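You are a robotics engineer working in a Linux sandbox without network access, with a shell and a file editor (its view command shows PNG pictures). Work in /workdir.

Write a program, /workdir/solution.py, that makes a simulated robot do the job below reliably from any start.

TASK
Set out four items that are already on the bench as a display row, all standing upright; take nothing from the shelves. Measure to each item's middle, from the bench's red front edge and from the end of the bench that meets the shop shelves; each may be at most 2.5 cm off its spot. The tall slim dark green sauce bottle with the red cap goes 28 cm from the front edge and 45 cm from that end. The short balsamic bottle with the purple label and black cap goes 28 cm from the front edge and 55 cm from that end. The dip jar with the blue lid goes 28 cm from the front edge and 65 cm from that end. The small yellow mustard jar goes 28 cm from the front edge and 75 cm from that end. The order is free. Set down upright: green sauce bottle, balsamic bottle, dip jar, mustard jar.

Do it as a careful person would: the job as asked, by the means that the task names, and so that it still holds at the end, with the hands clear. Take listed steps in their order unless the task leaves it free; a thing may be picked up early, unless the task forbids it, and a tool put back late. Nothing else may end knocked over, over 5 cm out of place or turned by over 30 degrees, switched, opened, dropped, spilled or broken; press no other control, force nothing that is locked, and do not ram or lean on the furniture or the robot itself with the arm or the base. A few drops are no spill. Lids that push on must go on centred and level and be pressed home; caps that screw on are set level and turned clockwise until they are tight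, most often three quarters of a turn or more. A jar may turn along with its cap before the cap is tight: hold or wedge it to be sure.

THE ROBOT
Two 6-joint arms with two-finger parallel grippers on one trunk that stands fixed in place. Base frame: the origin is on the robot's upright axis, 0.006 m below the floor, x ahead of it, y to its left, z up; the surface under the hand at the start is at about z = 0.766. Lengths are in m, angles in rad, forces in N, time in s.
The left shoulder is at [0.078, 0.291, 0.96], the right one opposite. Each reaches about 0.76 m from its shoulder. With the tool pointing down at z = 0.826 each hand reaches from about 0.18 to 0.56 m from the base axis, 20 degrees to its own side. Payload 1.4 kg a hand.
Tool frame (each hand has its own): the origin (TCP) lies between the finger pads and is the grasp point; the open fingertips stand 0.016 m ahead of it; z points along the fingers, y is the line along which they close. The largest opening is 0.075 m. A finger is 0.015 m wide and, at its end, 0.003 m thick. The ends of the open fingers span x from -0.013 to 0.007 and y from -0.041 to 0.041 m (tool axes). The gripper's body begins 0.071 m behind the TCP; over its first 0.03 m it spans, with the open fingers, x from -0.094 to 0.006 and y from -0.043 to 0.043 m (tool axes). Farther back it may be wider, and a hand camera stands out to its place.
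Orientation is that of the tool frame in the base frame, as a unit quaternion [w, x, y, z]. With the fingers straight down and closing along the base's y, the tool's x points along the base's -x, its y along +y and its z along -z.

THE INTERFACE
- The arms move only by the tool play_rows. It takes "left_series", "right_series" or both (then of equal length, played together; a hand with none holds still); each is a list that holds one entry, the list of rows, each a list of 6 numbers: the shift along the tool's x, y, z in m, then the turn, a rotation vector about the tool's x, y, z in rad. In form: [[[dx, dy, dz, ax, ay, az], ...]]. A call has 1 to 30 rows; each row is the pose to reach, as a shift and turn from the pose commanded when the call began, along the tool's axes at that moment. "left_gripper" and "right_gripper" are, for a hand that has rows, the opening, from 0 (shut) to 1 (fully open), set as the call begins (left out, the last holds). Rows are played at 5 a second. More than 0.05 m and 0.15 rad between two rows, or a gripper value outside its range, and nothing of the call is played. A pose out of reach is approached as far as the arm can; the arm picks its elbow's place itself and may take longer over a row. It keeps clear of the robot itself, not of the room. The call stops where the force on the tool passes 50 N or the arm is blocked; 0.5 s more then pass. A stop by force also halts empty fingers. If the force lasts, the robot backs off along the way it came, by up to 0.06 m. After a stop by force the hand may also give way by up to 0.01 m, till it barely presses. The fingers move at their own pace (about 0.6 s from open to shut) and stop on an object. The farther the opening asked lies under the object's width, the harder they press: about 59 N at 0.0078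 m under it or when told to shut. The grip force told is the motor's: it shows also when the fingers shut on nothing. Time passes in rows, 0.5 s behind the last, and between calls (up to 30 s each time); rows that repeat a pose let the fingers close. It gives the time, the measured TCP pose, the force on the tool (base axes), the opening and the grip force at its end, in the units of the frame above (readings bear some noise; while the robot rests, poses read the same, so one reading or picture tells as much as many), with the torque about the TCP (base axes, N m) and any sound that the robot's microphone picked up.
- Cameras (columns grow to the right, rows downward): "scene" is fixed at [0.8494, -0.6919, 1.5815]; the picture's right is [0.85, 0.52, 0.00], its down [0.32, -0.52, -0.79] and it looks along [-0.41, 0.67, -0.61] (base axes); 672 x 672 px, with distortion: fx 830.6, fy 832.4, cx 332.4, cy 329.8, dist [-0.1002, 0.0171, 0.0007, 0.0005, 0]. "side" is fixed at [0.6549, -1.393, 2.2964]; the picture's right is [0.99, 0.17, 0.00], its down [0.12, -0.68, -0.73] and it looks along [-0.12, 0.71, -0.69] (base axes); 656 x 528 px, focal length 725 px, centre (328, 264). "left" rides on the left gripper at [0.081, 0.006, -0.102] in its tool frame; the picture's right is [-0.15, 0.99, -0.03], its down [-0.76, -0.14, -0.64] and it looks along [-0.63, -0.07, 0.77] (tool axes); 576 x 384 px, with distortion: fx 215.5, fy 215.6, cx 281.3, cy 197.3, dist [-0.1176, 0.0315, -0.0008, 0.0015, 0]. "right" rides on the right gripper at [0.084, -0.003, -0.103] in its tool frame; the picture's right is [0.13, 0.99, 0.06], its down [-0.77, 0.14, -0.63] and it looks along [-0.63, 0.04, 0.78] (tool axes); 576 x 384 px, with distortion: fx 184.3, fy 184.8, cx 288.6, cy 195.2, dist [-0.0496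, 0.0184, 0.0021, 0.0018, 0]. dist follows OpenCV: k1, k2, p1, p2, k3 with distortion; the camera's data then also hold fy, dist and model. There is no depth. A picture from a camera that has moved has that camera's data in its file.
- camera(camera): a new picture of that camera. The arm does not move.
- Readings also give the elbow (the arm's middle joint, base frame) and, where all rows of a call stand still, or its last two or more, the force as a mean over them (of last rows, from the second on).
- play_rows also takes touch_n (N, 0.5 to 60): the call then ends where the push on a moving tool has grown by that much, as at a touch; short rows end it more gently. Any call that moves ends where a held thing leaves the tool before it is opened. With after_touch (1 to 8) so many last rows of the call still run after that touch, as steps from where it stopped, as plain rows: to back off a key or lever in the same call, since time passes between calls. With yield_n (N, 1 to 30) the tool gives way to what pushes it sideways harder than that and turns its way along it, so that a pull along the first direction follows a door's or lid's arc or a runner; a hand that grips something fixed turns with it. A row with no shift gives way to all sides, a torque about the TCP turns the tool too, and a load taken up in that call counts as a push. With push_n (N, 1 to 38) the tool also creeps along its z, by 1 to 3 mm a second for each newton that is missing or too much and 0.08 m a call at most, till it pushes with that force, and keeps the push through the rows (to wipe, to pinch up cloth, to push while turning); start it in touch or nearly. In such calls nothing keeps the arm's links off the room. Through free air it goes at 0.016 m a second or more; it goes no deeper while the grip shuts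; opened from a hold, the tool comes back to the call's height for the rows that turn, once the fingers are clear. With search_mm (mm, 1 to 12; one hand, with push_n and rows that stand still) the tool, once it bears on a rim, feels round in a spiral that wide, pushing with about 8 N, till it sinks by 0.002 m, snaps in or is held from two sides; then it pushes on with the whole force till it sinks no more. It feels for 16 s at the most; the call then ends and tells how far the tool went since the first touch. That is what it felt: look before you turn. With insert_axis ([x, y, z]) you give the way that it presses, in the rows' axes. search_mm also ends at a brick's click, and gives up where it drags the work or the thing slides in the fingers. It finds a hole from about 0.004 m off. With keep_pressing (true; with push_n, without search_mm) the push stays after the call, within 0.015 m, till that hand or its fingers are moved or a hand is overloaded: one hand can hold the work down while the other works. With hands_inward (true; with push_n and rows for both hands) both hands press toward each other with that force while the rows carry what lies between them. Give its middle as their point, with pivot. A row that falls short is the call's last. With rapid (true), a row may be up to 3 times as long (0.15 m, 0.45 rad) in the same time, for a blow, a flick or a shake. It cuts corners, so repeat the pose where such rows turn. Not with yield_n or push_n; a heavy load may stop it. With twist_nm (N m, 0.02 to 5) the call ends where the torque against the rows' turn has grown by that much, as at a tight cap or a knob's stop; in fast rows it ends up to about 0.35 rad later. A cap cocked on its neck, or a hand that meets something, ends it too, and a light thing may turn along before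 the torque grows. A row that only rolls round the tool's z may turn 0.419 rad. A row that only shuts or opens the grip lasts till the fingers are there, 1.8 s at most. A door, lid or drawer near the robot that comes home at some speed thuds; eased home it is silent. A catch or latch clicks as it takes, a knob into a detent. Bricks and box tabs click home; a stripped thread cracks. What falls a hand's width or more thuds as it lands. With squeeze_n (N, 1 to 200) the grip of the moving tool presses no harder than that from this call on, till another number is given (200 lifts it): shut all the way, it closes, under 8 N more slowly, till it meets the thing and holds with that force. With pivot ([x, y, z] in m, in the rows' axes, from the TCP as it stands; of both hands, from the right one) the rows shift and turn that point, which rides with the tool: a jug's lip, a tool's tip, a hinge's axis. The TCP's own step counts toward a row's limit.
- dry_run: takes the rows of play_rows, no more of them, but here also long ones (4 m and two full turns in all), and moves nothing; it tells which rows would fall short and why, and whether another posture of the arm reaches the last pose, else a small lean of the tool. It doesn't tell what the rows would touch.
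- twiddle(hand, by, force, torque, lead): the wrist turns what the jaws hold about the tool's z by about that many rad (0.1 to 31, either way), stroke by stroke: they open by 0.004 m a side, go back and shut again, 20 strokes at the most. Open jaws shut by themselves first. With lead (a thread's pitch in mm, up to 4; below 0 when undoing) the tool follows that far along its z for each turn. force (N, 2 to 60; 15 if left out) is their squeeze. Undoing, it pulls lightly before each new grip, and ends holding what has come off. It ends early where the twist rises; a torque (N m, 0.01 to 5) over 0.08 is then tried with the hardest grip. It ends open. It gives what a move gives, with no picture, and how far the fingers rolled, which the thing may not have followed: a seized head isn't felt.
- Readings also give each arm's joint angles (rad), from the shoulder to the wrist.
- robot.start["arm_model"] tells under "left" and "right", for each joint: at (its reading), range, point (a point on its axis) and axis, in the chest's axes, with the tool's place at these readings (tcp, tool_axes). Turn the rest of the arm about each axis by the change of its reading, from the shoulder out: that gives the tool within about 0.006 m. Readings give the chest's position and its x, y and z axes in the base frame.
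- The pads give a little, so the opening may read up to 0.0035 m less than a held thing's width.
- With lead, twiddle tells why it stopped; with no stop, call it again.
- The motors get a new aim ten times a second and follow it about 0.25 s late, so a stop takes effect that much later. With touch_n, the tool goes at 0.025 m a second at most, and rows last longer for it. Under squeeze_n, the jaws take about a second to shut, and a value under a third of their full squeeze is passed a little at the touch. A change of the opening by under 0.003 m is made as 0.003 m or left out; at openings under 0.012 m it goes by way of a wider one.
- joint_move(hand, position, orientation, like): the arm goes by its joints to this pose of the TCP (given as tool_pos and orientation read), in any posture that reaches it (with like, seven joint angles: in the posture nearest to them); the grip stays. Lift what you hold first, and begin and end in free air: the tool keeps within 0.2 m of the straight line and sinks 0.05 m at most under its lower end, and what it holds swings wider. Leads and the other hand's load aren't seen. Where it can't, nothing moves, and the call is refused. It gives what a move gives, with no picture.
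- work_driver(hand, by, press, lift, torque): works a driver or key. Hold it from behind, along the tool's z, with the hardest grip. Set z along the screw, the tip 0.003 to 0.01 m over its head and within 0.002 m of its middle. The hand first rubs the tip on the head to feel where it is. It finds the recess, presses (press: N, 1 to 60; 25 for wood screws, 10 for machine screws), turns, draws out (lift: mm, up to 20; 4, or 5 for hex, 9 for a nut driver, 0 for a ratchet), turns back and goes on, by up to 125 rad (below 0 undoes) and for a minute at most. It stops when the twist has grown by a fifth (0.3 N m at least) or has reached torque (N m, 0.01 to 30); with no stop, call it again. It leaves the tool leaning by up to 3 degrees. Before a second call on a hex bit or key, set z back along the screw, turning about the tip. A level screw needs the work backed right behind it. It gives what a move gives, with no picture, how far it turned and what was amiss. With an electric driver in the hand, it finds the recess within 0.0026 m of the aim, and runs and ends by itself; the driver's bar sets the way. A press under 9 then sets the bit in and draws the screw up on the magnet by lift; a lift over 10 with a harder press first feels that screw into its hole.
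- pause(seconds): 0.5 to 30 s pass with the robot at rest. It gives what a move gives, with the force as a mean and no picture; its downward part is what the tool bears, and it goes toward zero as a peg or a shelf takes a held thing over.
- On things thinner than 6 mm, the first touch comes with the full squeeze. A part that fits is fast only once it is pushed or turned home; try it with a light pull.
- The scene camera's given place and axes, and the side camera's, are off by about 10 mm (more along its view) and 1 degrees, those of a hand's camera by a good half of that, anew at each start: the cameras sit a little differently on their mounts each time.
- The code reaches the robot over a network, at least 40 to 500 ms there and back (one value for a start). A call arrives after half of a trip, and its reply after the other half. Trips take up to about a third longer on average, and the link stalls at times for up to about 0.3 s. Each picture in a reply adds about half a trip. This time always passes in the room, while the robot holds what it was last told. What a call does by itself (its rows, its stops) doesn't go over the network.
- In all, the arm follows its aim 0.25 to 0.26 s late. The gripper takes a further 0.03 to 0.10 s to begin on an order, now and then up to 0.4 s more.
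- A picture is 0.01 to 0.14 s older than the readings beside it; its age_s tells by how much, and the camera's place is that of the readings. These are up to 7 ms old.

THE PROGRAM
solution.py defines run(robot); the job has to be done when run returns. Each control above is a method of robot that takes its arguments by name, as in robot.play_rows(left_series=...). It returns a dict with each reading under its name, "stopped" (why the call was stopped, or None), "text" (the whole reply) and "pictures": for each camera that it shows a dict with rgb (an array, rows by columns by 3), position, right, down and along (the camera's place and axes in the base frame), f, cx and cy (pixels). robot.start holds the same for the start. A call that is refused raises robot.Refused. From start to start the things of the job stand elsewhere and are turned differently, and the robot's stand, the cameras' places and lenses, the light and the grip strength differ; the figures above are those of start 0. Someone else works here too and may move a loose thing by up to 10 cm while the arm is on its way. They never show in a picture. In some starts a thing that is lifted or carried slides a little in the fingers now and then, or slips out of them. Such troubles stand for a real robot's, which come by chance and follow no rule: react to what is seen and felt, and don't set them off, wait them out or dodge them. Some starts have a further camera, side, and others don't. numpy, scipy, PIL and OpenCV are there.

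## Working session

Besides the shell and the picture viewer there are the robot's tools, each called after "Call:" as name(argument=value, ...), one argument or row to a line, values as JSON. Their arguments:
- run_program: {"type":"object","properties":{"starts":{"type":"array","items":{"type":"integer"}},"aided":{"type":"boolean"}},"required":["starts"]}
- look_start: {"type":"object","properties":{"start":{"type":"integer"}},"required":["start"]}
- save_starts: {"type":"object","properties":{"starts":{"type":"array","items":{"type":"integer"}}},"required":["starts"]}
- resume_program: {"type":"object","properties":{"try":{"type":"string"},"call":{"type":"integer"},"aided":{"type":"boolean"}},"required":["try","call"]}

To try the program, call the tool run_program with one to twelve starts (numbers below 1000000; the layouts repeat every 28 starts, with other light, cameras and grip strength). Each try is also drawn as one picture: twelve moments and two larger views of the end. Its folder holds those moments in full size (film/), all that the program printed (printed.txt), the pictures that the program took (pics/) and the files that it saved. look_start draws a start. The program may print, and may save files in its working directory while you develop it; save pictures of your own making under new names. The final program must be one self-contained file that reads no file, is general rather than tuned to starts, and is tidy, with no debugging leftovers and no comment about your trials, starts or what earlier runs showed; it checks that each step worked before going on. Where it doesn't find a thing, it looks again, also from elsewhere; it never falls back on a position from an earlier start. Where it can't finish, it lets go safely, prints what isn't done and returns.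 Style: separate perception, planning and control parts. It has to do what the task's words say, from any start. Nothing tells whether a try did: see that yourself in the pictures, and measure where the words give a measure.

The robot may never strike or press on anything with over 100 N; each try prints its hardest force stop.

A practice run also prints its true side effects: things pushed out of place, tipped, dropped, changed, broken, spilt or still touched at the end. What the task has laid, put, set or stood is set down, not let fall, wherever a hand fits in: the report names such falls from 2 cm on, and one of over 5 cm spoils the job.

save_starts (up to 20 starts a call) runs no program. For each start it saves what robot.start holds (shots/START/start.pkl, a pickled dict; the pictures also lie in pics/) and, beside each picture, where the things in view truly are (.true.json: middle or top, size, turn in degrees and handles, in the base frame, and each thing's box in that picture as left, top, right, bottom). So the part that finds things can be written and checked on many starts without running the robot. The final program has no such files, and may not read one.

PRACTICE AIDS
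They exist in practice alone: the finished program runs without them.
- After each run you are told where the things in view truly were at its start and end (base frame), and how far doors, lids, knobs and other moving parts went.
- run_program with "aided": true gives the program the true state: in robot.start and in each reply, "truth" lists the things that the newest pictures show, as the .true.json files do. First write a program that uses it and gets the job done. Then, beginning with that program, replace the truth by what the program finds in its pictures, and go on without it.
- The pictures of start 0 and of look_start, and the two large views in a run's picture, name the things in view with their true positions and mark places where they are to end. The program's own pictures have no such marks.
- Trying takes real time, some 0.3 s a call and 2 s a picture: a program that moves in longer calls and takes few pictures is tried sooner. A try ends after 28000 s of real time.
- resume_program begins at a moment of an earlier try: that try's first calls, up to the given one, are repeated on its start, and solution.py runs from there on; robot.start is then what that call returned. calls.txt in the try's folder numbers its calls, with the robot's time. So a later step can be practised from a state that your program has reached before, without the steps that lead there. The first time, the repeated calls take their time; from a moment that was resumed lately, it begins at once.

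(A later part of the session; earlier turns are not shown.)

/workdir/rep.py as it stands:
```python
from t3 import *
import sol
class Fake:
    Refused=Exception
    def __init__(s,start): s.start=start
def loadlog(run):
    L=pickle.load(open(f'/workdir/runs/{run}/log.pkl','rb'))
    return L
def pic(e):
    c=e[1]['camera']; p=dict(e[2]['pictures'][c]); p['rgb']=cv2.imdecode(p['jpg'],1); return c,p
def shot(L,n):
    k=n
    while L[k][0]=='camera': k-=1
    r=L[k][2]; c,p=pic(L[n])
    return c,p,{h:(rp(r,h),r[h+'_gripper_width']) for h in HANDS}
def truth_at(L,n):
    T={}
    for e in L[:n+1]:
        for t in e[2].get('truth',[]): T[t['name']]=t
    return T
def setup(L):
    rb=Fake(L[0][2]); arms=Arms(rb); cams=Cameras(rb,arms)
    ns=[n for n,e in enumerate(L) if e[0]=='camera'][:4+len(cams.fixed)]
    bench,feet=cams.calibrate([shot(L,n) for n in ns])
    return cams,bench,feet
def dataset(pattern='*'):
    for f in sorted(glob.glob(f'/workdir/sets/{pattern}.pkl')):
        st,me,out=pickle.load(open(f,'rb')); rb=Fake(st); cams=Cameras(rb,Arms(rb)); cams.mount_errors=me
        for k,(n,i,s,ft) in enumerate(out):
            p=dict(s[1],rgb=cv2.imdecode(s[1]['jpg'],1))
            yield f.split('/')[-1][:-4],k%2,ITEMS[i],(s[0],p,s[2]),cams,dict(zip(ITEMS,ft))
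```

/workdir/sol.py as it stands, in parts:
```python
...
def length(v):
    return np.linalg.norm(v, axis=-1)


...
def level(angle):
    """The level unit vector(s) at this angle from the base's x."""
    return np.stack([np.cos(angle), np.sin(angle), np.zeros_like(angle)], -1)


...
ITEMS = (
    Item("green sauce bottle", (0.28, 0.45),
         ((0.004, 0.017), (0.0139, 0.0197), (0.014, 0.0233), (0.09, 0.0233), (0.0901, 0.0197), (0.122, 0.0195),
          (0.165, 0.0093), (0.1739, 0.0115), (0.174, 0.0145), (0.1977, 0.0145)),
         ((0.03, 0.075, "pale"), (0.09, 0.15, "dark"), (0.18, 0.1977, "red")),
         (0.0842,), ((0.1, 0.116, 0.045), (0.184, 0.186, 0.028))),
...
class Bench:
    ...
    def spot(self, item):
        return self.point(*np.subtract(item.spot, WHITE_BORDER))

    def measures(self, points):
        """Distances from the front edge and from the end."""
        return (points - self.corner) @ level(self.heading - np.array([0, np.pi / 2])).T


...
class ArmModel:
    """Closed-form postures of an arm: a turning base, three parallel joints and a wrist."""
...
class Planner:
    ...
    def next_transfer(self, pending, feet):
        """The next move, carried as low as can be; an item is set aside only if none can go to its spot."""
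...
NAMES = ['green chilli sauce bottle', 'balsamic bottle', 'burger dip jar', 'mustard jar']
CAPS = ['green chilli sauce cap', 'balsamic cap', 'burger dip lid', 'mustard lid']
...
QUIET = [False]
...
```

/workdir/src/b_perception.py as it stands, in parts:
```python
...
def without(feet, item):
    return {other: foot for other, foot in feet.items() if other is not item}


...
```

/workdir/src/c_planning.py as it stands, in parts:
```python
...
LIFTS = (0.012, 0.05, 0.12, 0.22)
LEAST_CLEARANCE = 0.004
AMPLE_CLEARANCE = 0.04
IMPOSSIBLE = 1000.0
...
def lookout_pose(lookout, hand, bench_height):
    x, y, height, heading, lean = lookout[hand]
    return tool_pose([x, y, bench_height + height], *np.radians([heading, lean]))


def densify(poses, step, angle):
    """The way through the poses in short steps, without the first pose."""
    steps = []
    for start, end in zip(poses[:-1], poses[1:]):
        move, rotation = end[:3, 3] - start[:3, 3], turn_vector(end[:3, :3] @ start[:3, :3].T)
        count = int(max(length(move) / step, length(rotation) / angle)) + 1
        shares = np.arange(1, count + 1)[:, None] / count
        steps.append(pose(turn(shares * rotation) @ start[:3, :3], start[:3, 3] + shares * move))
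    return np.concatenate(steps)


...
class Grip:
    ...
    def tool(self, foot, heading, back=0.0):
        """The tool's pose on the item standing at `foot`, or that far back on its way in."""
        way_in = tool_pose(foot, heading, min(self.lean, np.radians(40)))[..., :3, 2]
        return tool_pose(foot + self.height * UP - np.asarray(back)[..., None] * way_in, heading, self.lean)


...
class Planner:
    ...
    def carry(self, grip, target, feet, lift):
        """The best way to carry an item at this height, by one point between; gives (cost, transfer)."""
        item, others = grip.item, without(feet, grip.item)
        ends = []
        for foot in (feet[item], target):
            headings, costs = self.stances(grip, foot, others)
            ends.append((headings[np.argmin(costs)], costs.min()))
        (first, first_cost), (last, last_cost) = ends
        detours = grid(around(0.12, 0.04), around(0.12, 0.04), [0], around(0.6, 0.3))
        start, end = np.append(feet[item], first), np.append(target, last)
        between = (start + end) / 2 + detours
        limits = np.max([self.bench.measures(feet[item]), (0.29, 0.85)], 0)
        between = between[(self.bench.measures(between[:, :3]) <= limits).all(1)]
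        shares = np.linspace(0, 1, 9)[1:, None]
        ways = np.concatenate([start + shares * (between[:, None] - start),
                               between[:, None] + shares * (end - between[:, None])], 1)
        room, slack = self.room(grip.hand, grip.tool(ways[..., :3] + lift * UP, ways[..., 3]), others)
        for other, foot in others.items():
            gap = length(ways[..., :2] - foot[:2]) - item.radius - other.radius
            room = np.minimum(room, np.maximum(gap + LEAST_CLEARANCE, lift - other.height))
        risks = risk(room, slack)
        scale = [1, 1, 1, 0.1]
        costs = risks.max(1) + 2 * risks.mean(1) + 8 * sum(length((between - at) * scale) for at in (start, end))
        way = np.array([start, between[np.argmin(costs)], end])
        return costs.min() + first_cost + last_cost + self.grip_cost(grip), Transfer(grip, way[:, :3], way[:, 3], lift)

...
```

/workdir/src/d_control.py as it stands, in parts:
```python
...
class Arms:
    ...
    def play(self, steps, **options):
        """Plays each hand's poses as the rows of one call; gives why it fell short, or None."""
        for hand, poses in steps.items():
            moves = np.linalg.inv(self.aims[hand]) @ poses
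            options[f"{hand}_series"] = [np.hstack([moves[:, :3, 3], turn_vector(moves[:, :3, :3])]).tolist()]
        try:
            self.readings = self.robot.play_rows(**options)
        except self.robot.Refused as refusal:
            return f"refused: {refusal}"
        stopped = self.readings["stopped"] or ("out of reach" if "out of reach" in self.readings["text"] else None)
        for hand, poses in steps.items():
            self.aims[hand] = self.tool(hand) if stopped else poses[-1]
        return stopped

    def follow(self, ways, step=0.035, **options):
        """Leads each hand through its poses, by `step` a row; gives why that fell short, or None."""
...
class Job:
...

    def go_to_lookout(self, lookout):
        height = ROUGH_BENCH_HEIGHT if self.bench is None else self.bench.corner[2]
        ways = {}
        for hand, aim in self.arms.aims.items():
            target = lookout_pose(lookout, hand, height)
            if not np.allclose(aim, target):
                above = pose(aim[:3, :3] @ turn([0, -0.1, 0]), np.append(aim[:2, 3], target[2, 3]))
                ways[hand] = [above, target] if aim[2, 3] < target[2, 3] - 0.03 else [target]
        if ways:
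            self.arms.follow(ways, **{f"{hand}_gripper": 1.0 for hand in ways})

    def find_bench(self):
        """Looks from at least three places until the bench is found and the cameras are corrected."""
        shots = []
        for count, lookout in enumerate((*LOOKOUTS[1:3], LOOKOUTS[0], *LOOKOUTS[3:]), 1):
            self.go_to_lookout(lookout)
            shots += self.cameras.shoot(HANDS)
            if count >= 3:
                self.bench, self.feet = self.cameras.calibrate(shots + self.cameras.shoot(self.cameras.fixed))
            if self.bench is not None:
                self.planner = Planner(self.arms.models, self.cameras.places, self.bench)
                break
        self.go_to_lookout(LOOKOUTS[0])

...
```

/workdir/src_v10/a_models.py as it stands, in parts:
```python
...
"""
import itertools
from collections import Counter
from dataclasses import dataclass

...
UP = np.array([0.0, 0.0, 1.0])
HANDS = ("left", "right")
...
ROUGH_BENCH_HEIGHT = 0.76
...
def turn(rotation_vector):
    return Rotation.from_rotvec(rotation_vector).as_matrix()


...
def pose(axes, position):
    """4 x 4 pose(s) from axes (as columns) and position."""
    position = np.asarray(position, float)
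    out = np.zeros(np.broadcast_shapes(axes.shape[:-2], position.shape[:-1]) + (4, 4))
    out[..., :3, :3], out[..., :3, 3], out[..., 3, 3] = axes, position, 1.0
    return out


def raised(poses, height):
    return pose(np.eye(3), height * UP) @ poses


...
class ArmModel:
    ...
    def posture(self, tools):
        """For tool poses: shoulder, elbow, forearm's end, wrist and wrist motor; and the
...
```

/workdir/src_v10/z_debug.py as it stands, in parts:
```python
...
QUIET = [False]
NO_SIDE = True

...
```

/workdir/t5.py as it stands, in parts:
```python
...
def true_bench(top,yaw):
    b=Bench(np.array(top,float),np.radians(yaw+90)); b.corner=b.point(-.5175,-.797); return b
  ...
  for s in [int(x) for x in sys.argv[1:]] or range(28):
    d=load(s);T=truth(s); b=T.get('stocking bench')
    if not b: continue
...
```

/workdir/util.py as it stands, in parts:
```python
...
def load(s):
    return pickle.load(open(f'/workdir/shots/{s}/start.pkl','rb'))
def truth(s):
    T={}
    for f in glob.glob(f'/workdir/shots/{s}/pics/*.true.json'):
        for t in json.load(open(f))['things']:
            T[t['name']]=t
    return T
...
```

```bash
cd /workdir && python - <<'E'
from rep import *
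L=loadlog('011_start33'); r=L[27][2]; print({k:v for k,v in r.items() if k not in('truth','text')}); print(r['text'])
E
grep -n -B12 -A12 "PRINT Look" runs/011_start32/trace.txt | cut -c1-330; grep -h "out of reach, app" runs/0[01]*/trace.txt | sed 's/.*\(left\|right\) hand out/\1/' ; grep "plan\|state" runs/011_start3[23]/trace.txt | cut -c1-250
```

```text
{'stopped': None, 't': 54.0, 'left_tool_pos': [0.2999, 0.4597, 1.029], 'left_orientation': [0.209, 0.083, 0.974, -0.023], 'left_force': [1.1, 0.1, -2.4], 'left_moment': [0.02, 0.02, 0.02], 'left_gripper_width': 0.0751, 'left_finger_force': 0.0, 'left_joint angles': [-0.665, -0.073, 0.0, 1.7, 1.229, 1.253, -0.789], 'left_elbow': [0.0611, 0.3, 1.2229], 'right_tool_pos': [0.5593, 0.2082, 0.906], 'right_orientation': [0.466, -0.334, 0.797, 0.192], 'right_force': [0.1, 0.2, -1.6], 'right_moment': [-0.05, -0.01, -0.08], 'right_gripper_width': 0.0458, 'right_finger_force': 36.3, 'right_joint angles': [0.796, 1.312, 0.0, 0.36, 0.414, 1.576, -0.002], 'right_elbow': [0.253, -0.103, 1.028], 'right hand out of reach, approached as far as the arm can': 'row 23 (row 23: the arm is stretched; short by 0.003 m and 0.0 rad)', "right joints allow a turn about the tool's z of": [2.094, -1.92], 'chest position': [0.0002, 0.0, 0.9601], 'chest axes': [[1.0, 0.0, -0.0001], [0.0, 1.0, 0.0], [0.0001, 0.0, 1.0]], 'pictures': {}}
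t: 54.0
left_tool_pos: [0.2999, 0.4597, 1.029]
left_orientation: [0.209, 0.083, 0.974, -0.023]
left_force: [1.1, 0.1, -2.4]
left_moment: [0.02, 0.02, 0.02]
left_gripper_width: 0.0751
left_finger_force: 0.0
left_joint angles: [-0.665, -0.073, 0.0, 1.7, 1.229, 1.253, -0.789]
left_elbow: [0.0611, 0.3, 1.2229]
right_tool_pos: [0.5593, 0.2082, 0.906]
right_orientation: [0.466, -0.334, 0.797, 0.192]
right_force: [0.1, 0.2, -1.6]
right_moment: [-0.05, -0.01, -0.08]
right_gripper_width: 0.0458
right_finger_force: 36.3
right_joint angles: [0.796, 1.312, 0.0, 0.36, 0.414, 1.576, -0.002]
right_elbow: [0.253, -0.103, 1.028]
right hand out of reach, approached as far as the arm can: row 23 (row 23: the arm is stretched; short by 0.003 m and 0.0 rad)
right joints allow a turn about the tool's z of: [2.094, -1.92]
chest position: [0.0002, 0.0, 0.9601]
chest axes: [[1.0, 0.0, -0.0001], [0.0, 1.0, 0.0], [0.0001, 0.0, 1.0]]
184-#73 t 156.300 {} right 3 [0.4859, -0.1596, 0.8199] F [0.1, -0.3, -2.9] w 0.0616 35.8 
185-      TRUE burger dip jar [0.484, -0.162, 0.809] tilt 0 foot 0.759 cap [0.484, -0.162, 0.853]
186-   moved right left over [-1.08  -0.098 10.564] [ 0.182 -0.137  0.171]
187-#74 t 157.800 {} right 3 [0.4765, -0.162, 0.821] F [-0.3, -0.5, -5.4] w 0.0616 35.9 
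188-      TRUE burger dip jar [0.474, -0.165, 0.81] tilt 3 foot 0.758 cap [0.476, -0.164, 0.854]
189-   moved right left over [ 8.32   2.302 20.564] [ 0.71  -2.454  0.27 ]
190-#75 t 159.400 {} right 3 [0.475, -0.1626, 0.8295] F [0.3, -0.7, -5.7] w 0.0616 35.6 
191-      TRUE burger dip jar [0.472, -0.165, 0.818] tilt 4 foot 0.766 cap [0.475, -0.165, 0.862]
192-   moved right left over [ 9.82   2.902 22.064] [ 0.847 -3.164  0.152]
193-#76 t 165.100 {} right 25 [0.5674, -0.0039, 0.8364] F [-6.1, -2.8, -2.7] w 0.0616 34.2  right hand out of reach, approached as far as the arm can: row 24 (row 24: the arm can't take that pose from this posture; short by 0.007 m and 0.035 rad)
194-      TRUE burger dip jar [0.568, -0.008, 0.816] tilt 2 foot 0.765 cap [0.569, -0.009, 0.861]
195-   moved right left over [ 2.999 14.331 15.164] [ 1.782 -1.693  2.858]
196:PRINT Looking again, since the right hand fell short (out of reach).
197-#77 t 166.600 {} right 3 [0.5687, -0.0029, 0.8291] F [5.5, 2.6, -1.5] w 0.0616 34.6 
198-      TRUE burger dip jar [0.568, -0.007, 0.809] tilt 2 foot 0.758 cap [0.569, -0.008, 0.854]
199-#78 t 168.100 {} right 3 [0.5685, -0.0029, 0.828] F [1.6, -0.3, -0.2] w 0.0616 34.8 
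200-#79 t 170.500 {'squeeze_n': 40.0, 'right_gripper': 0.9} right 3 [0.5687, -0.0037, 0.8279] F [-0.21, -0.31, 0.04] w 0.0675 0.0 
201-      TRUE burger dip jar [0.566, -0.005, 0.809] tilt 0 foot 0.759 cap [0.566, -0.005, 0.853]
202-#80 t 172.200 {'squeeze_n': 40.0, 'right_gripper': 1.0} right 3 [0.5687, -0.0037, 0.8279] F [0.18, 0.02, -0.03] w 0.0745 0.1 
203-#81 t 175.100 {} right 10 [0.5572, -0.0492, 0.9104] F [6.9, 3.5, 0.8] w 0.0745 0.0 
204-way 0.096
205-#82 t 179.100 {} right 15 [0.3067, -0.3634, 1.0157] F [1.2, 0.8, 0.6] w 0.0745 0.2 
206-#83 camera left
207-#84 camera right
208-#85 camera scene
right of reach, approached as far as the arm can: row 2 (row 2: joint 4 at its end (1 is at the shoulder); short by 0.006 m and 0.0 rad)
right of reach, approached as far as the arm can: row 2 (row 2: joint 4 at its end (1 is at the shoulder); short by 0.006 m and 0.0 rad)
right of reach, approached as far as the arm can: row 2 (row 2: joint 4 at its end (1 is at the shoulder); short by 0.005 m and 0.0 rad)
right of reach, approached as far as the arm can: row 3 (row 3: joint 4 at its end (1 is at the shoulder); short by 0.007 m and 0.0 rad)
right of reach, approached as far as the arm can: row 3 (row 3: joint 4 at its end (1 is at the shoulder); short by 0.004 m and 0.0 rad)
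right of reach, approached as far as the arm can: row 24 (row 24: the arm can't take that pose from this posture; short by 0.007 m and 0.035 rad)
right of reach, approached as far as the arm can: row 23 (row 23: the arm is stretched; short by 0.003 m and 0.0 rad)
runs/011_start32/trace.txt:state [0.274 0.65  0.752] 1.710 [0.409 0.036] [0.419 0.169] [ 0.49  -0.166] [ 0.48  -0.074] bench [0.117 0.617] [0.13  0.485] [0.192 0.821] [0.185 0.729]
runs/011_start32/trace.txt:plan balsamic bottle 0.012 1.344 ('left', np.float64(45.0), np.float64(0.08281774900609143), array([-20.018, -20.711, -21.405]), array([0.13 , 0.485, 0.201, 0.52 , 0.272, 0.555]))
runs/011_start32/trace.txt:state [0.274 0.65  0.752] 1.710 [0.409 0.036] [0.571 0.104] [ 0.49  -0.166] [ 0.48  -0.074] bench [0.117 0.617] [0.281 0.554] [0.192 0.821] [0.185 0.729]
runs/011_start32/trace.txt:plan green sauce bottle 0.012 2.488 ('left', np.float64(65.0), np.float64(0.11521767435606865), array([-37.048,  -6.829, -10.987]), array([0.117, 0.617, 0.237, 0.457, 0.272, 0.455]))
runs/011_start32/trace.txt:state [0.274 0.65  0.752] 1.710 [0.567 0.197] [0.571 0.104] [ 0.49  -0.166] [ 0.48  -0.074] bench [0.28  0.461] [0.281 0.554] [0.192 0.821] [0.185 0.729]
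runs/011_start32/trace.txt:plan dip jar 0.012 15.878 ('right', np.float64(35.0), np.float64(0.06646921191630917), array([57.399, 29.805, 70.966]), array([0.192, 0.821, 0.269, 0.819, 0.272, 0.655]))
runs/011_start32/trace.txt:state [0.274 0.65  0.752] 1.710 [0.567 0.197] [0.571 0.104] [ 0.571 -0.008] [ 0.48  -0.074] bench [0.28  0.461] [0.281 0.554] [0.277 0.666] [0.185 0.73 ]
runs/011_start32/trace.txt:plan mustard jar 0.012 2.956 ('right', np.float64(45.0), 0.046, array([28.278, 27.847, 61.793]), array([0.185, 0.73 , 0.188, 0.741, 0.272, 0.755]))
runs/011_start32/trace.txt:state [0.274 0.65  0.752] 1.710 [0.567 0.197] [0.571 0.104] [ 0.571 -0.008] [ 0.572 -0.092] bench [0.28  0.461] [0.28  0.554] [0.277 0.666] [0.276 0.75 ]
runs/011_start32/trace.txt:plan dip jar 0.012 11.427 ('right', np.float64(35.0), np.float64(0.06646921191630917), array([59.784, 60.375, 60.966]), array([0.277, 0.666, 0.236, 0.619, 0.272, 0.655]))
runs/011_start32/trace.txt:state [0.274 0.65  0.752] 1.710 [0.567 0.197] [0.571 0.104] [0.566 0.009] [ 0.572 -0.092] bench [0.28  0.461] [0.281 0.554] [0.273 0.649] [0.276 0.751]
runs/011_start33/trace.txt:state [0.268 0.656 0.764] 1.720 [0.405 0.111] [0.398 0.19 ] [ 0.463 -0.181] [ 0.467 -0.038] bench [0.121 0.548] [0.116 0.469] [0.17  0.842] [0.178 0.699]
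runs/011_start33/trace.txt:plan green sauce bottle 0.012 3.494 ('right', np.float64(65.0), np.float64(0.11521767435606865), array([59.973, 35.751, 45.906]), array([0.121, 0.548, 0.194, 0.582, 0.272, 0.455]))
runs/011_start33/trace.txt:state [0.268 0.656 0.764] 1.720 [0.564 0.21 ] [0.398 0.19 ] [ 0.463 -0.18 ] [ 0.467 -0.038] bench [0.283 0.454] [0.116 0.469] [0.17  0.841] [0.178 0.699]
runs/011_start33/trace.txt:plan balsamic bottle 0.012 2.359 ('right', np.float64(55.0), np.float64(0.0730086259045769), array([55.402, 42.452, 29.502]), array([0.116, 0.469, 0.194, 0.512, 0.272, 0.555]))
runs/011_start33/trace.txt:state [0.268 0.656 0.764] 1.720 [0.564 0.21 ] [0.563 0.115] [ 0.463 -0.18 ] [ 0.467 -0.038] bench [0.283 0.455] [0.278 0.549] [0.17  0.841] [0.178 0.699]
runs/011_start33/trace.txt:plan dip jar 0.012 9.039 ('right', np.float64(35.0), np.float64(0.06646921191630917), array([16.542,  4.775, 61.763]), array([0.17 , 0.841, 0.26 , 0.789, 0.272, 0.655]))
runs/011_start33/trace.txt:state [0.268 0.656 0.764] 1.720 [0.564 0.21 ] [0.562 0.115] [0.563 0.002] [ 0.467 -0.038] bench [0.283 0.455] [0.278 0.549] [0.275 0.663] [0.178 0.699]
runs/011_start33/trace.txt:plan mustard jar 0.012 2.810 ('right', np.float64(45.0), 0.046, array([32.81 , 47.707, 62.604]), array([0.178, 0.699, 0.224, 0.767, 0.272, 0.755]))
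runs/011_start33/trace.txt:state [0.268 0.656 0.764] 1.720 [0.564 0.21 ] [0.562 0.115] [0.563 0.001] [ 0.566 -0.087] bench [0.283 0.454] [0.278 0.549] [0.275 0.663] [0.276 0.751]
```

```bash
cd /workdir && cat > others.py <<'E'
from rep import *
from t5 import true_bench
M={}
for f in sorted(glob.glob('runs/0*/log.pkl')):
    run=f.split('/')[1]
    if int(run[:3])<7: continue
    L=loadlog(run); first={}
    for n,(nm,kw,r) in enumerate(L):
        for t in r.get('truth',[]):
            if 'centre' in t and t['name'] not in NAMES+CAPS:
                ps=first.setdefault(t['name'],[])
                if all(length(np.subtract(t['centre'],p))>0.004 for p,_ in ps): ps.append((t['centre'],n))
    b=truth_at(L,len(L)).get('stocking bench')
    if not b: continue
    B=true_bench(b['top'],b['yaw'])
    for k,v in first.items():
        M.setdefault(k,[]).append([B.measures(np.array(p)) for p,_ in v])
for k,v in M.items():
    a=np.vstack(v)
    if a[:,0].min()<0.6 and a[:,1].min()<1.25 and a[:,1].max()>0: print(k,Counter(map(len,v)),a.min(0),a.max(0))
E
python others.py
```

```text
tasting dish Counter({2: 36}) [0.251 0.951] [0.371 1.137]
rubber stamp Counter({1: 36}) [0.374 0.695] [0.469 0.801]
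ink pad Counter({1: 36}) [0.393 0.866] [0.443 0.924]
sponge Counter({1: 33}) [0.309 1.23 ] [0.316 1.234]
power switch Counter({1: 36}) [0.499 0.561] [0.503 0.563]
top drawer Counter({1: 33}) [0.327 0.3  ] [0.336 0.304]
print key Counter({1: 36}) [0.534 0.581] [0.538 0.583]
clear key Counter({1: 36}) [0.535 0.631] [0.538 0.633]
second drawer Counter({1: 33}) [0.327 0.3  ] [0.336 0.304]
yellow sale label Counter({1: 34}) [0.535 0.334] [0.561 0.353]
salsa lid Counter({1: 36}) [0.535 0.334] [0.561 0.353]
salsa jar Counter({1: 35}) [0.535 0.334] [0.561 0.353]
price station Counter({1: 36}) [0.581 0.541] [0.586 0.543]
teaspoon Counter({1: 35}) [0.367 1.016] [0.48  1.103]
left stock cupboard door Counter({1: 30}) [0.049 0.847] [0.05  0.856]
tray for opened packs Counter({1: 35}) [0.591 0.743] [0.593 0.745]
check scale tare button Counter({1: 5}) [0.57  0.967] [0.571 0.968]
paper cup Counter({1: 3}) [0.429 1.211] [0.434 1.212]
```

```bash
cd /workdir && python - <<'E'
def rep(old,new):
    global s
    assert s.count(old)==1,old
    s=s.replace(old,new)
p='src/a_models.py'; s=open(p).read()
rep('import itertools\n','import itertools\nimport re\n')
open(p,'w').write(s)
p='src/c_planning.py'; s=open(p).read()
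rep('''        room, slack = self.room(grip.hand, grip.tool(ways[..., :3] + lift * UP, ways[..., 3]), others)
''','''        tools = grip.tool(ways[..., :3] + lift * UP, ways[..., 3])
        room, slack = self.room(grip.hand, tools, others)
        slack = np.minimum(slack, self.models[grip.hand].posture(raised(tools, SAG))[1])
''')
rep('''LEAST_CLEARANCE = 0.004
''','''SAG = 0.03                # how far a loaded arm has to aim above the hand
LEAST_CLEARANCE = 0.004
''')
open(p,'w').write(s)
p='src/d_control.py'; s=open(p).read()
rep('''        stopped = self.readings["stopped"] or ("out of reach" if "out of reach" in self.readings["text"] else None)
        for hand, poses in steps.items():
            self.aims[hand] = self.tool(hand) if stopped else poses[-1]
        return stopped
''','''        stopped, short = self.readings["stopped"], re.search(r"out of reach.*?row (\\d+)", self.readings["text"])
        for hand, poses in steps.items():
            self.aims[hand] = self.tool(hand) if stopped else poses[int(short[1]) - 1 if short else -1]
        return stopped or (short and "out of reach")
''')
a=s.index('    def go_to_lookout('); b=s.index('    def find_bench(self)')
s=s[:a]+'''    def go_to_lookout(self, lookout):
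        """Takes both hands there; after a stop, once more from where they have got to."""
        height = ROUGH_BENCH_HEIGHT if self.bench is None else self.bench.corner[2]
        targets = {hand: lookout_pose(lookout, hand, height) for hand in HANDS}
        for _ in range(2):
            ways = {hand: way_aloft(aim, targets[hand]) for hand, aim in self.arms.aims.items()
                    if not np.allclose(aim, targets[hand])}
            if ways:
                self.arms.follow(ways, **{f"{hand}_gripper": 1.0 for hand in ways})

'''+s[b:]
open(p,'w').write(s)
p='src/c_planning.py'; s=open(p).read()
rep('''def densify(''','''def way_aloft(tool, target):
    """Poses that lead a hand to a target above the items, rising first if it is lower."""
    if tool[2, 3] > target[2, 3] - 0.03:
        return [target]
    return [pose(tool[:3, :3] @ turn([0, -0.16, 0]), np.append(tool[:2, 3], target[2, 3])), target]


def densify(''')
open(p,'w').write(s)
E
sed -i 's/^NO_SIDE = True/NO_SIDE = False/' src/z_debug.py; sh build.sh; cat t5.py
```

```text
from t3 import *
def true_bench(top,yaw):
    b=Bench(np.array(top,float),np.radians(yaw+90)); b.corner=b.point(-.5175,-.797); return b
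if __name__=='__main__':
  for s in [int(x) for x in sys.argv[1:]] or range(28):
    d=load(s);T=truth(s); b=T.get('stocking bench')
    if not b: continue
    bench=true_bench(b['top'],b['yaw'])
    feet={it:np.array([*T[n]['centre'][:2],b['top'][2]]) for it,n in zip(ITEMS,NAMES)}
    P=Planner({h:ArmModel(d,h) for h in HANDS},{h:(.082,0,-.102) for h in HANDS},bench)
    if s==0:
        print(len(P.shapes['left']),[[P.room(h,lookout_pose(l,h,.77),{}) for h in HANDS] for l in LOOKOUTS])
    pend=list(ITEMS); QUIET[0]=True; out=''; t=time.time()
    while pend:
        tr=P.next_transfer(pend,feet)
        if tr is None: out+=' NONE'; break
        g=tr.grip; oth=without(feet,g.item)
        rm=[]
        for k in (0,2):
            feet[g.item]=tr.feet[k]
            r1,s1=P.room(g.hand,g.tool(tr.feet[k],tr.headings[k],np.linspace(0,.1,11)),oth)
            r2,s2=P.room(g.hand,densify(P.way_to_rest(g.hand,g.tool(tr.feet[k],tr.headings[k],.1),feet),.01,.1),feet)
            rm+=[r1.min(),r2.min()]; sl=min(s1.min(),s2.min(),sl if k else 9)
        r3,s3=P.room(g.hand,densify(g.tool(tr.feet+tr.lift*UP,tr.headings),.01,.1),oth)
        out+=' | %s %s %d g%d%s c%s s%.2f'%(g.item.name[:3],g.hand[0],np.degrees(g.lean),g.height*1000,'' if tr.lift<.02 else ' LIFT%.2f'%tr.lift,','.join('%d'%min(99,1000*x) for x in rm+[r3.min()]),min(sl,s3.min()))
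        if length(tr.feet[2]-bench.spot(g.item))<.001: pend.remove(g.item)
    print(s,out,'%.0fs'%(time.time()-t))
```

```bash
cd /workdir && cat > t16.py <<'E'
from t5 import *
rng=np.random.default_rng(int(sys.argv[1])); QUIET[0]=True
for s in range(32):
    d=load(s);T=truth(s); b=T.get('stocking bench')
    if not b: continue
    bench=true_bench(b['top'],b['yaw'])
    feet={it:np.array([*T[n]['centre'][:2],b['top'][2]]) for it,n in zip(ITEMS,NAMES)}
    P=Planner({h:ArmModel(d,h) for h in HANDS},{h:(.082,0,-.102) for h in HANDS},bench)
    out=''; t=time.time(); when=rng.integers(4); k=0
    while (pend:=[i for i in ITEMS if length(feet[i]-bench.spot(i))>.012]) and k<12:
        tr=P.next_transfer(pend,feet)
        if tr is None: out+=' NONE '+str([bench.measures(f) for f in feet.values()])+str(list(feet.values())); break
        g=tr.grip
        if k==when:
            while True:
                f=feet[g.item]+rng.uniform(.04,.1)*level(rng.uniform(0,7))
                if bench.measures(f)[0]>.035 and all(length(f-o)>g.item.radius+i.radius+.015 for i,o in without(feet,g.item).items()): break
            feet[g.item]=f; out+=' MOVED '+g.item.name[:3]
        else:
            feet[g.item]=tr.feet[2]
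            out+=' | %s %s %d%s%s'%(g.item.name[:3],g.hand[0],np.degrees(g.lean),'' if tr.lift<.02 else ' LIFT%.2f'%tr.lift,' ASIDE' if length(tr.feet[2]-bench.spot(g.item))>.001 else '')
        k+=1
    print(s,out,'%.0fs'%(time.time()-t),flush=True)
E
(timeout 570 python t16.py 1 > o1.txt 2>&1 &) ; timeout 570 python t5.py > o2.txt 2>&1; cat o2.txt; echo; cat o1.txt
```

```text
460 [[(np.float64(0.13345163863729909), np.float64(0.2790790812351944)), (np.float64(0.07285985492789876), np.float64(0.36399271340514505))], [(np.float64(0.07569191672023434), np.float64(0.05246914547359971)), (np.float64(0.12117462266796558), np.float64(0.03570139777154102))], [(np.float64(0.10937157318575297), np.float64(0.07373026957940865)), (np.float64(0.0438219523927777), np.float64(0.09950915903084634))], [(np.float64(0.15366752833782563), np.float64(0.11099037130570255)), (np.float64(0.11389971782613903), np.float64(0.19280178093532752))], [(np.float64(0.15369943803728264), np.float64(0.034685138025742246)), (np.float64(0.16212634668247086), np.float64(0.05281876203522007))]]
0  | dip r 25 g64 c44,49,49,50,37 s0.26 | bal l 45 g82 c40,53,36,53,37 s0.30 | gre l 65 g115 c45,46,41,46,38 s0.30 | mus r 35 g46 c33,50,33,50,37 s0.38 5s
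1  | gre r 65 g115 c41,36,39,46,37 s0.40 | bal r 55 g73 c43,41,36,50,22 s0.40 | dip r 35 g66 c44,49,31,49,32 s0.40 | mus r 45 g46 c34,38,34,51,36 s0.40 5s
3  | dip r 25 g64 c38,49,39,49,27 s0.31 | bal l 45 g82 c41,46,48,48,37 s0.34 | gre l 65 g115 c51,46,42,46,40 s0.28 | mus r 35 g46 c33,43,33,50,37 s0.43 5s
4  | bal l 45 g82 c41,48,52,53,39 s0.32 | gre l 65 g115 c47,46,42,46,42 s0.32 | dip r 35 g66 c34,49,27,50,12 s0.20 | mus r 45 g46 c34,51,34,51,35 s0.41 4s
5  | gre r 65 g115 c36,46,44,46,34 s0.27 | mus l 45 g46 c34,51,34,51,37 s0.25 | bal r 55 g73 c43,43,41,50,40 s0.38 | dip r 35 g66 c54,49,24,50,33 s0.31 5s
6  | dip r 25 g64 c39,39,45,49,38 s0.15 | bal l 45 g82 c36,53,38,53,38 s0.25 | gre l 65 g115 c36,45,42,46,40 s0.30 | mus r 35 g46 c33,43,33,50,38 s0.39 5s
7  | dip r 25 g64 c36,49,42,49,28 s0.20 | bal l 45 g82 c37,49,34,39,34 s0.32 | gre l 65 g115 c38,46,42,46,40 s0.32 | mus r 45 g46 c34,47,34,51,37 s0.40 5s
9  | dip r 25 g64 c48,49,51,50,38 s0.36 | bal l 45 g82 c40,47,39,53,39 s0.30 | gre l 65 g115 c47,46,42,46,41 s0.30 | mus r 45 g46 c34,45,34,51,35 s0.38 5s
10  | gre r 65 g115 c51,35,49,46,41 s0.38 | bal r 45 g82 c43,48,41,53,22 s0.27 | dip r 35 g66 c35,49,34,49,40 s0.38 | mus r 35 g46 c33,48,33,50,37 s0.38 5s
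11  | mus l 45 g46 c34,34,34,44,45 s0.36 | gre r 65 g115 c38,46,45,46,43 s0.44 | bal r 55 g73 c39,48,38,50,38 s0.44 | dip r 35 g66 c41,49,26,49,32 s0.44 5s
12  | gre r 65 g115 c29,41,37,46,31 s0.29 | bal r 55 g121 c32,33,36,60,33 s0.37 | dip r 45 g66 c34,41,43,49,42 s0.37 | mus r 45 g46 c34,40,34,51,33 s0.37 5s
13  | mus l 45 g46 c34,43,27,42,29 s0.29 | dip l 35 g66 c43,46,27,31,29 s0.29 | bal l 55 g73 c41,50,29,50,29 s0.29 | gre l 65 g115 c50,46,42,46,42 s0.29 5s
14  | dip l 25 g64 c51,42,37,42,33 s0.28 | gre l 65 g115 c31,46,35,46,36 s0.23 | bal l 45 g82 c39,49,19,53,20 s0.30 | mus r 35 g46 c33,49,33,50,38 s0.38 4s
16  | bal l 45 g82 c29,46,39,41,57 s0.32 | gre l 65 g115 c37,46,42,46,41 s0.33 | dip r 45 g66 c55,49,31,49,37 s0.41 | mus r 45 g46 c34,51,34,51,36 s0.41 5s
17  | bal l 45 g82 c48,52,46,53,44 s0.32 | gre l 65 g115 c37,43,42,46,42 s0.32 | dip r 35 g66 c37,49,32,49,21 s0.41 | mus r 45 g46 c33,36,34,51,36 s0.41 5s
18  | dip r 25 g64 c51,49,32,50,38 s0.28 | bal l 55 g73 c39,50,36,44,38 s0.30 | gre l 65 g115 c46,46,42,46,40 s0.30 | mus r 45 g46 c34,51,34,51,36 s0.39 5s
19  | gre l 45 g184 c35,53,58,70,49 s0.30 | bal r 45 g82 c55,48,38,53,38 s0.38 | dip r 45 g66 c42,49,50,49,38 s0.38 | mus r 45 g46 c34,51,34,51,35 s0.38 5s
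20  | dip r 25 g64 c37,49,37,49,37 s0.35 | bal l 45 g82 c34,44,39,53,38 s0.28 | gre l 65 g115 c51,46,42,46,38 s0.28 | mus r 35 g46 c33,50,33,50,37 s0.36 5s
21  | gre r 65 g115 c36,36,49,46,36 s0.39 | bal r 45 g82 c53,37,38,53,38 s0.39 | dip r 35 g66 c32,49,39,49,35 s0.31 | mus r 45 g46 c32,40,34,51,37 s0.39 5s
22  | gre l 35 g184 c43,36,74,71,54 s0.34 | bal r 45 g82 c52,42,56,53,21 s0.37 | dip r 35 g66 c48,49,37,49,35 s0.42 | mus r 45 g46 c34,38,34,51,37 s0.42 5s
23  | gre r 65 g115 c44,46,25,46,21 s0.22 | bal l 55 g73 c43,44,25,50,25 s0.36 | dip r 35 g66 c39,44,35,49,36 s0.43 | mus r 45 g46 c34,51,34,51,35 s0.44 5s
24  | bal l 45 g82 c26,53,36,36,45 s0.26 | gre l 65 g115 c37,46,42,46,40 s0.29 | dip r 45 g66 c39,49,40,49,36 s0.38 | mus r 45 g46 c34,43,34,51,35 s0.38 5s
25  | gre r 65 g115 c56,46,30,46,31 s0.17 | bal r 45 g82 c35,44,37,53,20 s0.26 | dip r 35 g66 c49,49,39,49,37 s0.37 | mus r 35 g46 c33,50,33,50,36 s0.42 5s
26  | dip r 35 g66 c54,49,38,51,35 s0.24 | bal l 45 g82 c39,50,37,53,36 s0.30 | gre l 65 g115 c36,44,41,46,38 s0.30 | mus r 45 g46 c34,51,34,51,37 s0.38 5s
27  | gre r 65 g115 c49,43,55,46,40 s0.43 | bal r 55 g73 c38,50,40,49,29 s0.19 | dip r 35 g66 c45,49,35,49,38 s0.43 | mus r 45 g46 c34,51,34,51,34 s0.43 5s

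0  | dip r 25 MOVED bal | bal l 45 | gre l 65 | mus r 35 6s
1  | gre r 65 | bal r 55 MOVED dip | dip r 25 | mus r 45 5s
3  | dip r 25 | bal l 45 | gre l 65 MOVED mus | mus r 35 5s
4  | bal l 45 MOVED gre | gre l 65 | dip r 35 | mus r 45 5s
5  | gre r 65 | mus l 45 | bal r 55 MOVED dip | dip r 35 5s
6  | dip r 25 | bal l 45 | gre l 65 MOVED mus | mus r 45 6s
7  MOVED dip | dip r 25 | bal l 45 | gre l 65 | mus r 45 6s
9  | dip r 25 MOVED bal | bal l 45 | gre l 65 | mus r 45 6s
10  MOVED gre | gre r 65 | bal r 45 | dip r 35 | mus r 35 7s
11  | mus l 45 | gre r 65 | bal r 55 MOVED dip | dip r 35 5s
12  | gre r 65 | bal r 55 | dip r 45 MOVED mus | mus r 45 5s
13  | mus l 45 MOVED dip | dip l 35 | bal l 55 | gre l 65 6s
14  | dip l 25 MOVED gre | bal l 45 | gre l 65 | mus r 35 5s
16  | bal l 45 | gre l 65 MOVED dip | dip r 45 | mus r 45 5s
17  | bal l 45 | gre l 65 MOVED dip | dip r 25 | mus r 45 5s
18  | dip r 25 | bal l 55 MOVED gre | gre l 65 | mus r 45 5s
19  MOVED gre | mus l 45 | gre r 72 | bal r 45 | dip r 35 6s
20  | dip r 25 | bal l 45 MOVED gre | gre l 65 | mus r 35 6s
21  | gre r 65 | bal r 45 | dip r 35 MOVED mus | mus r 45 5s
22  | gre l 35 | bal r 45 | dip r 35 MOVED mus | mus r 45 5s
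23  | gre r 65 | bal l 55 | dip r 35 MOVED mus | mus r 45 5s
```

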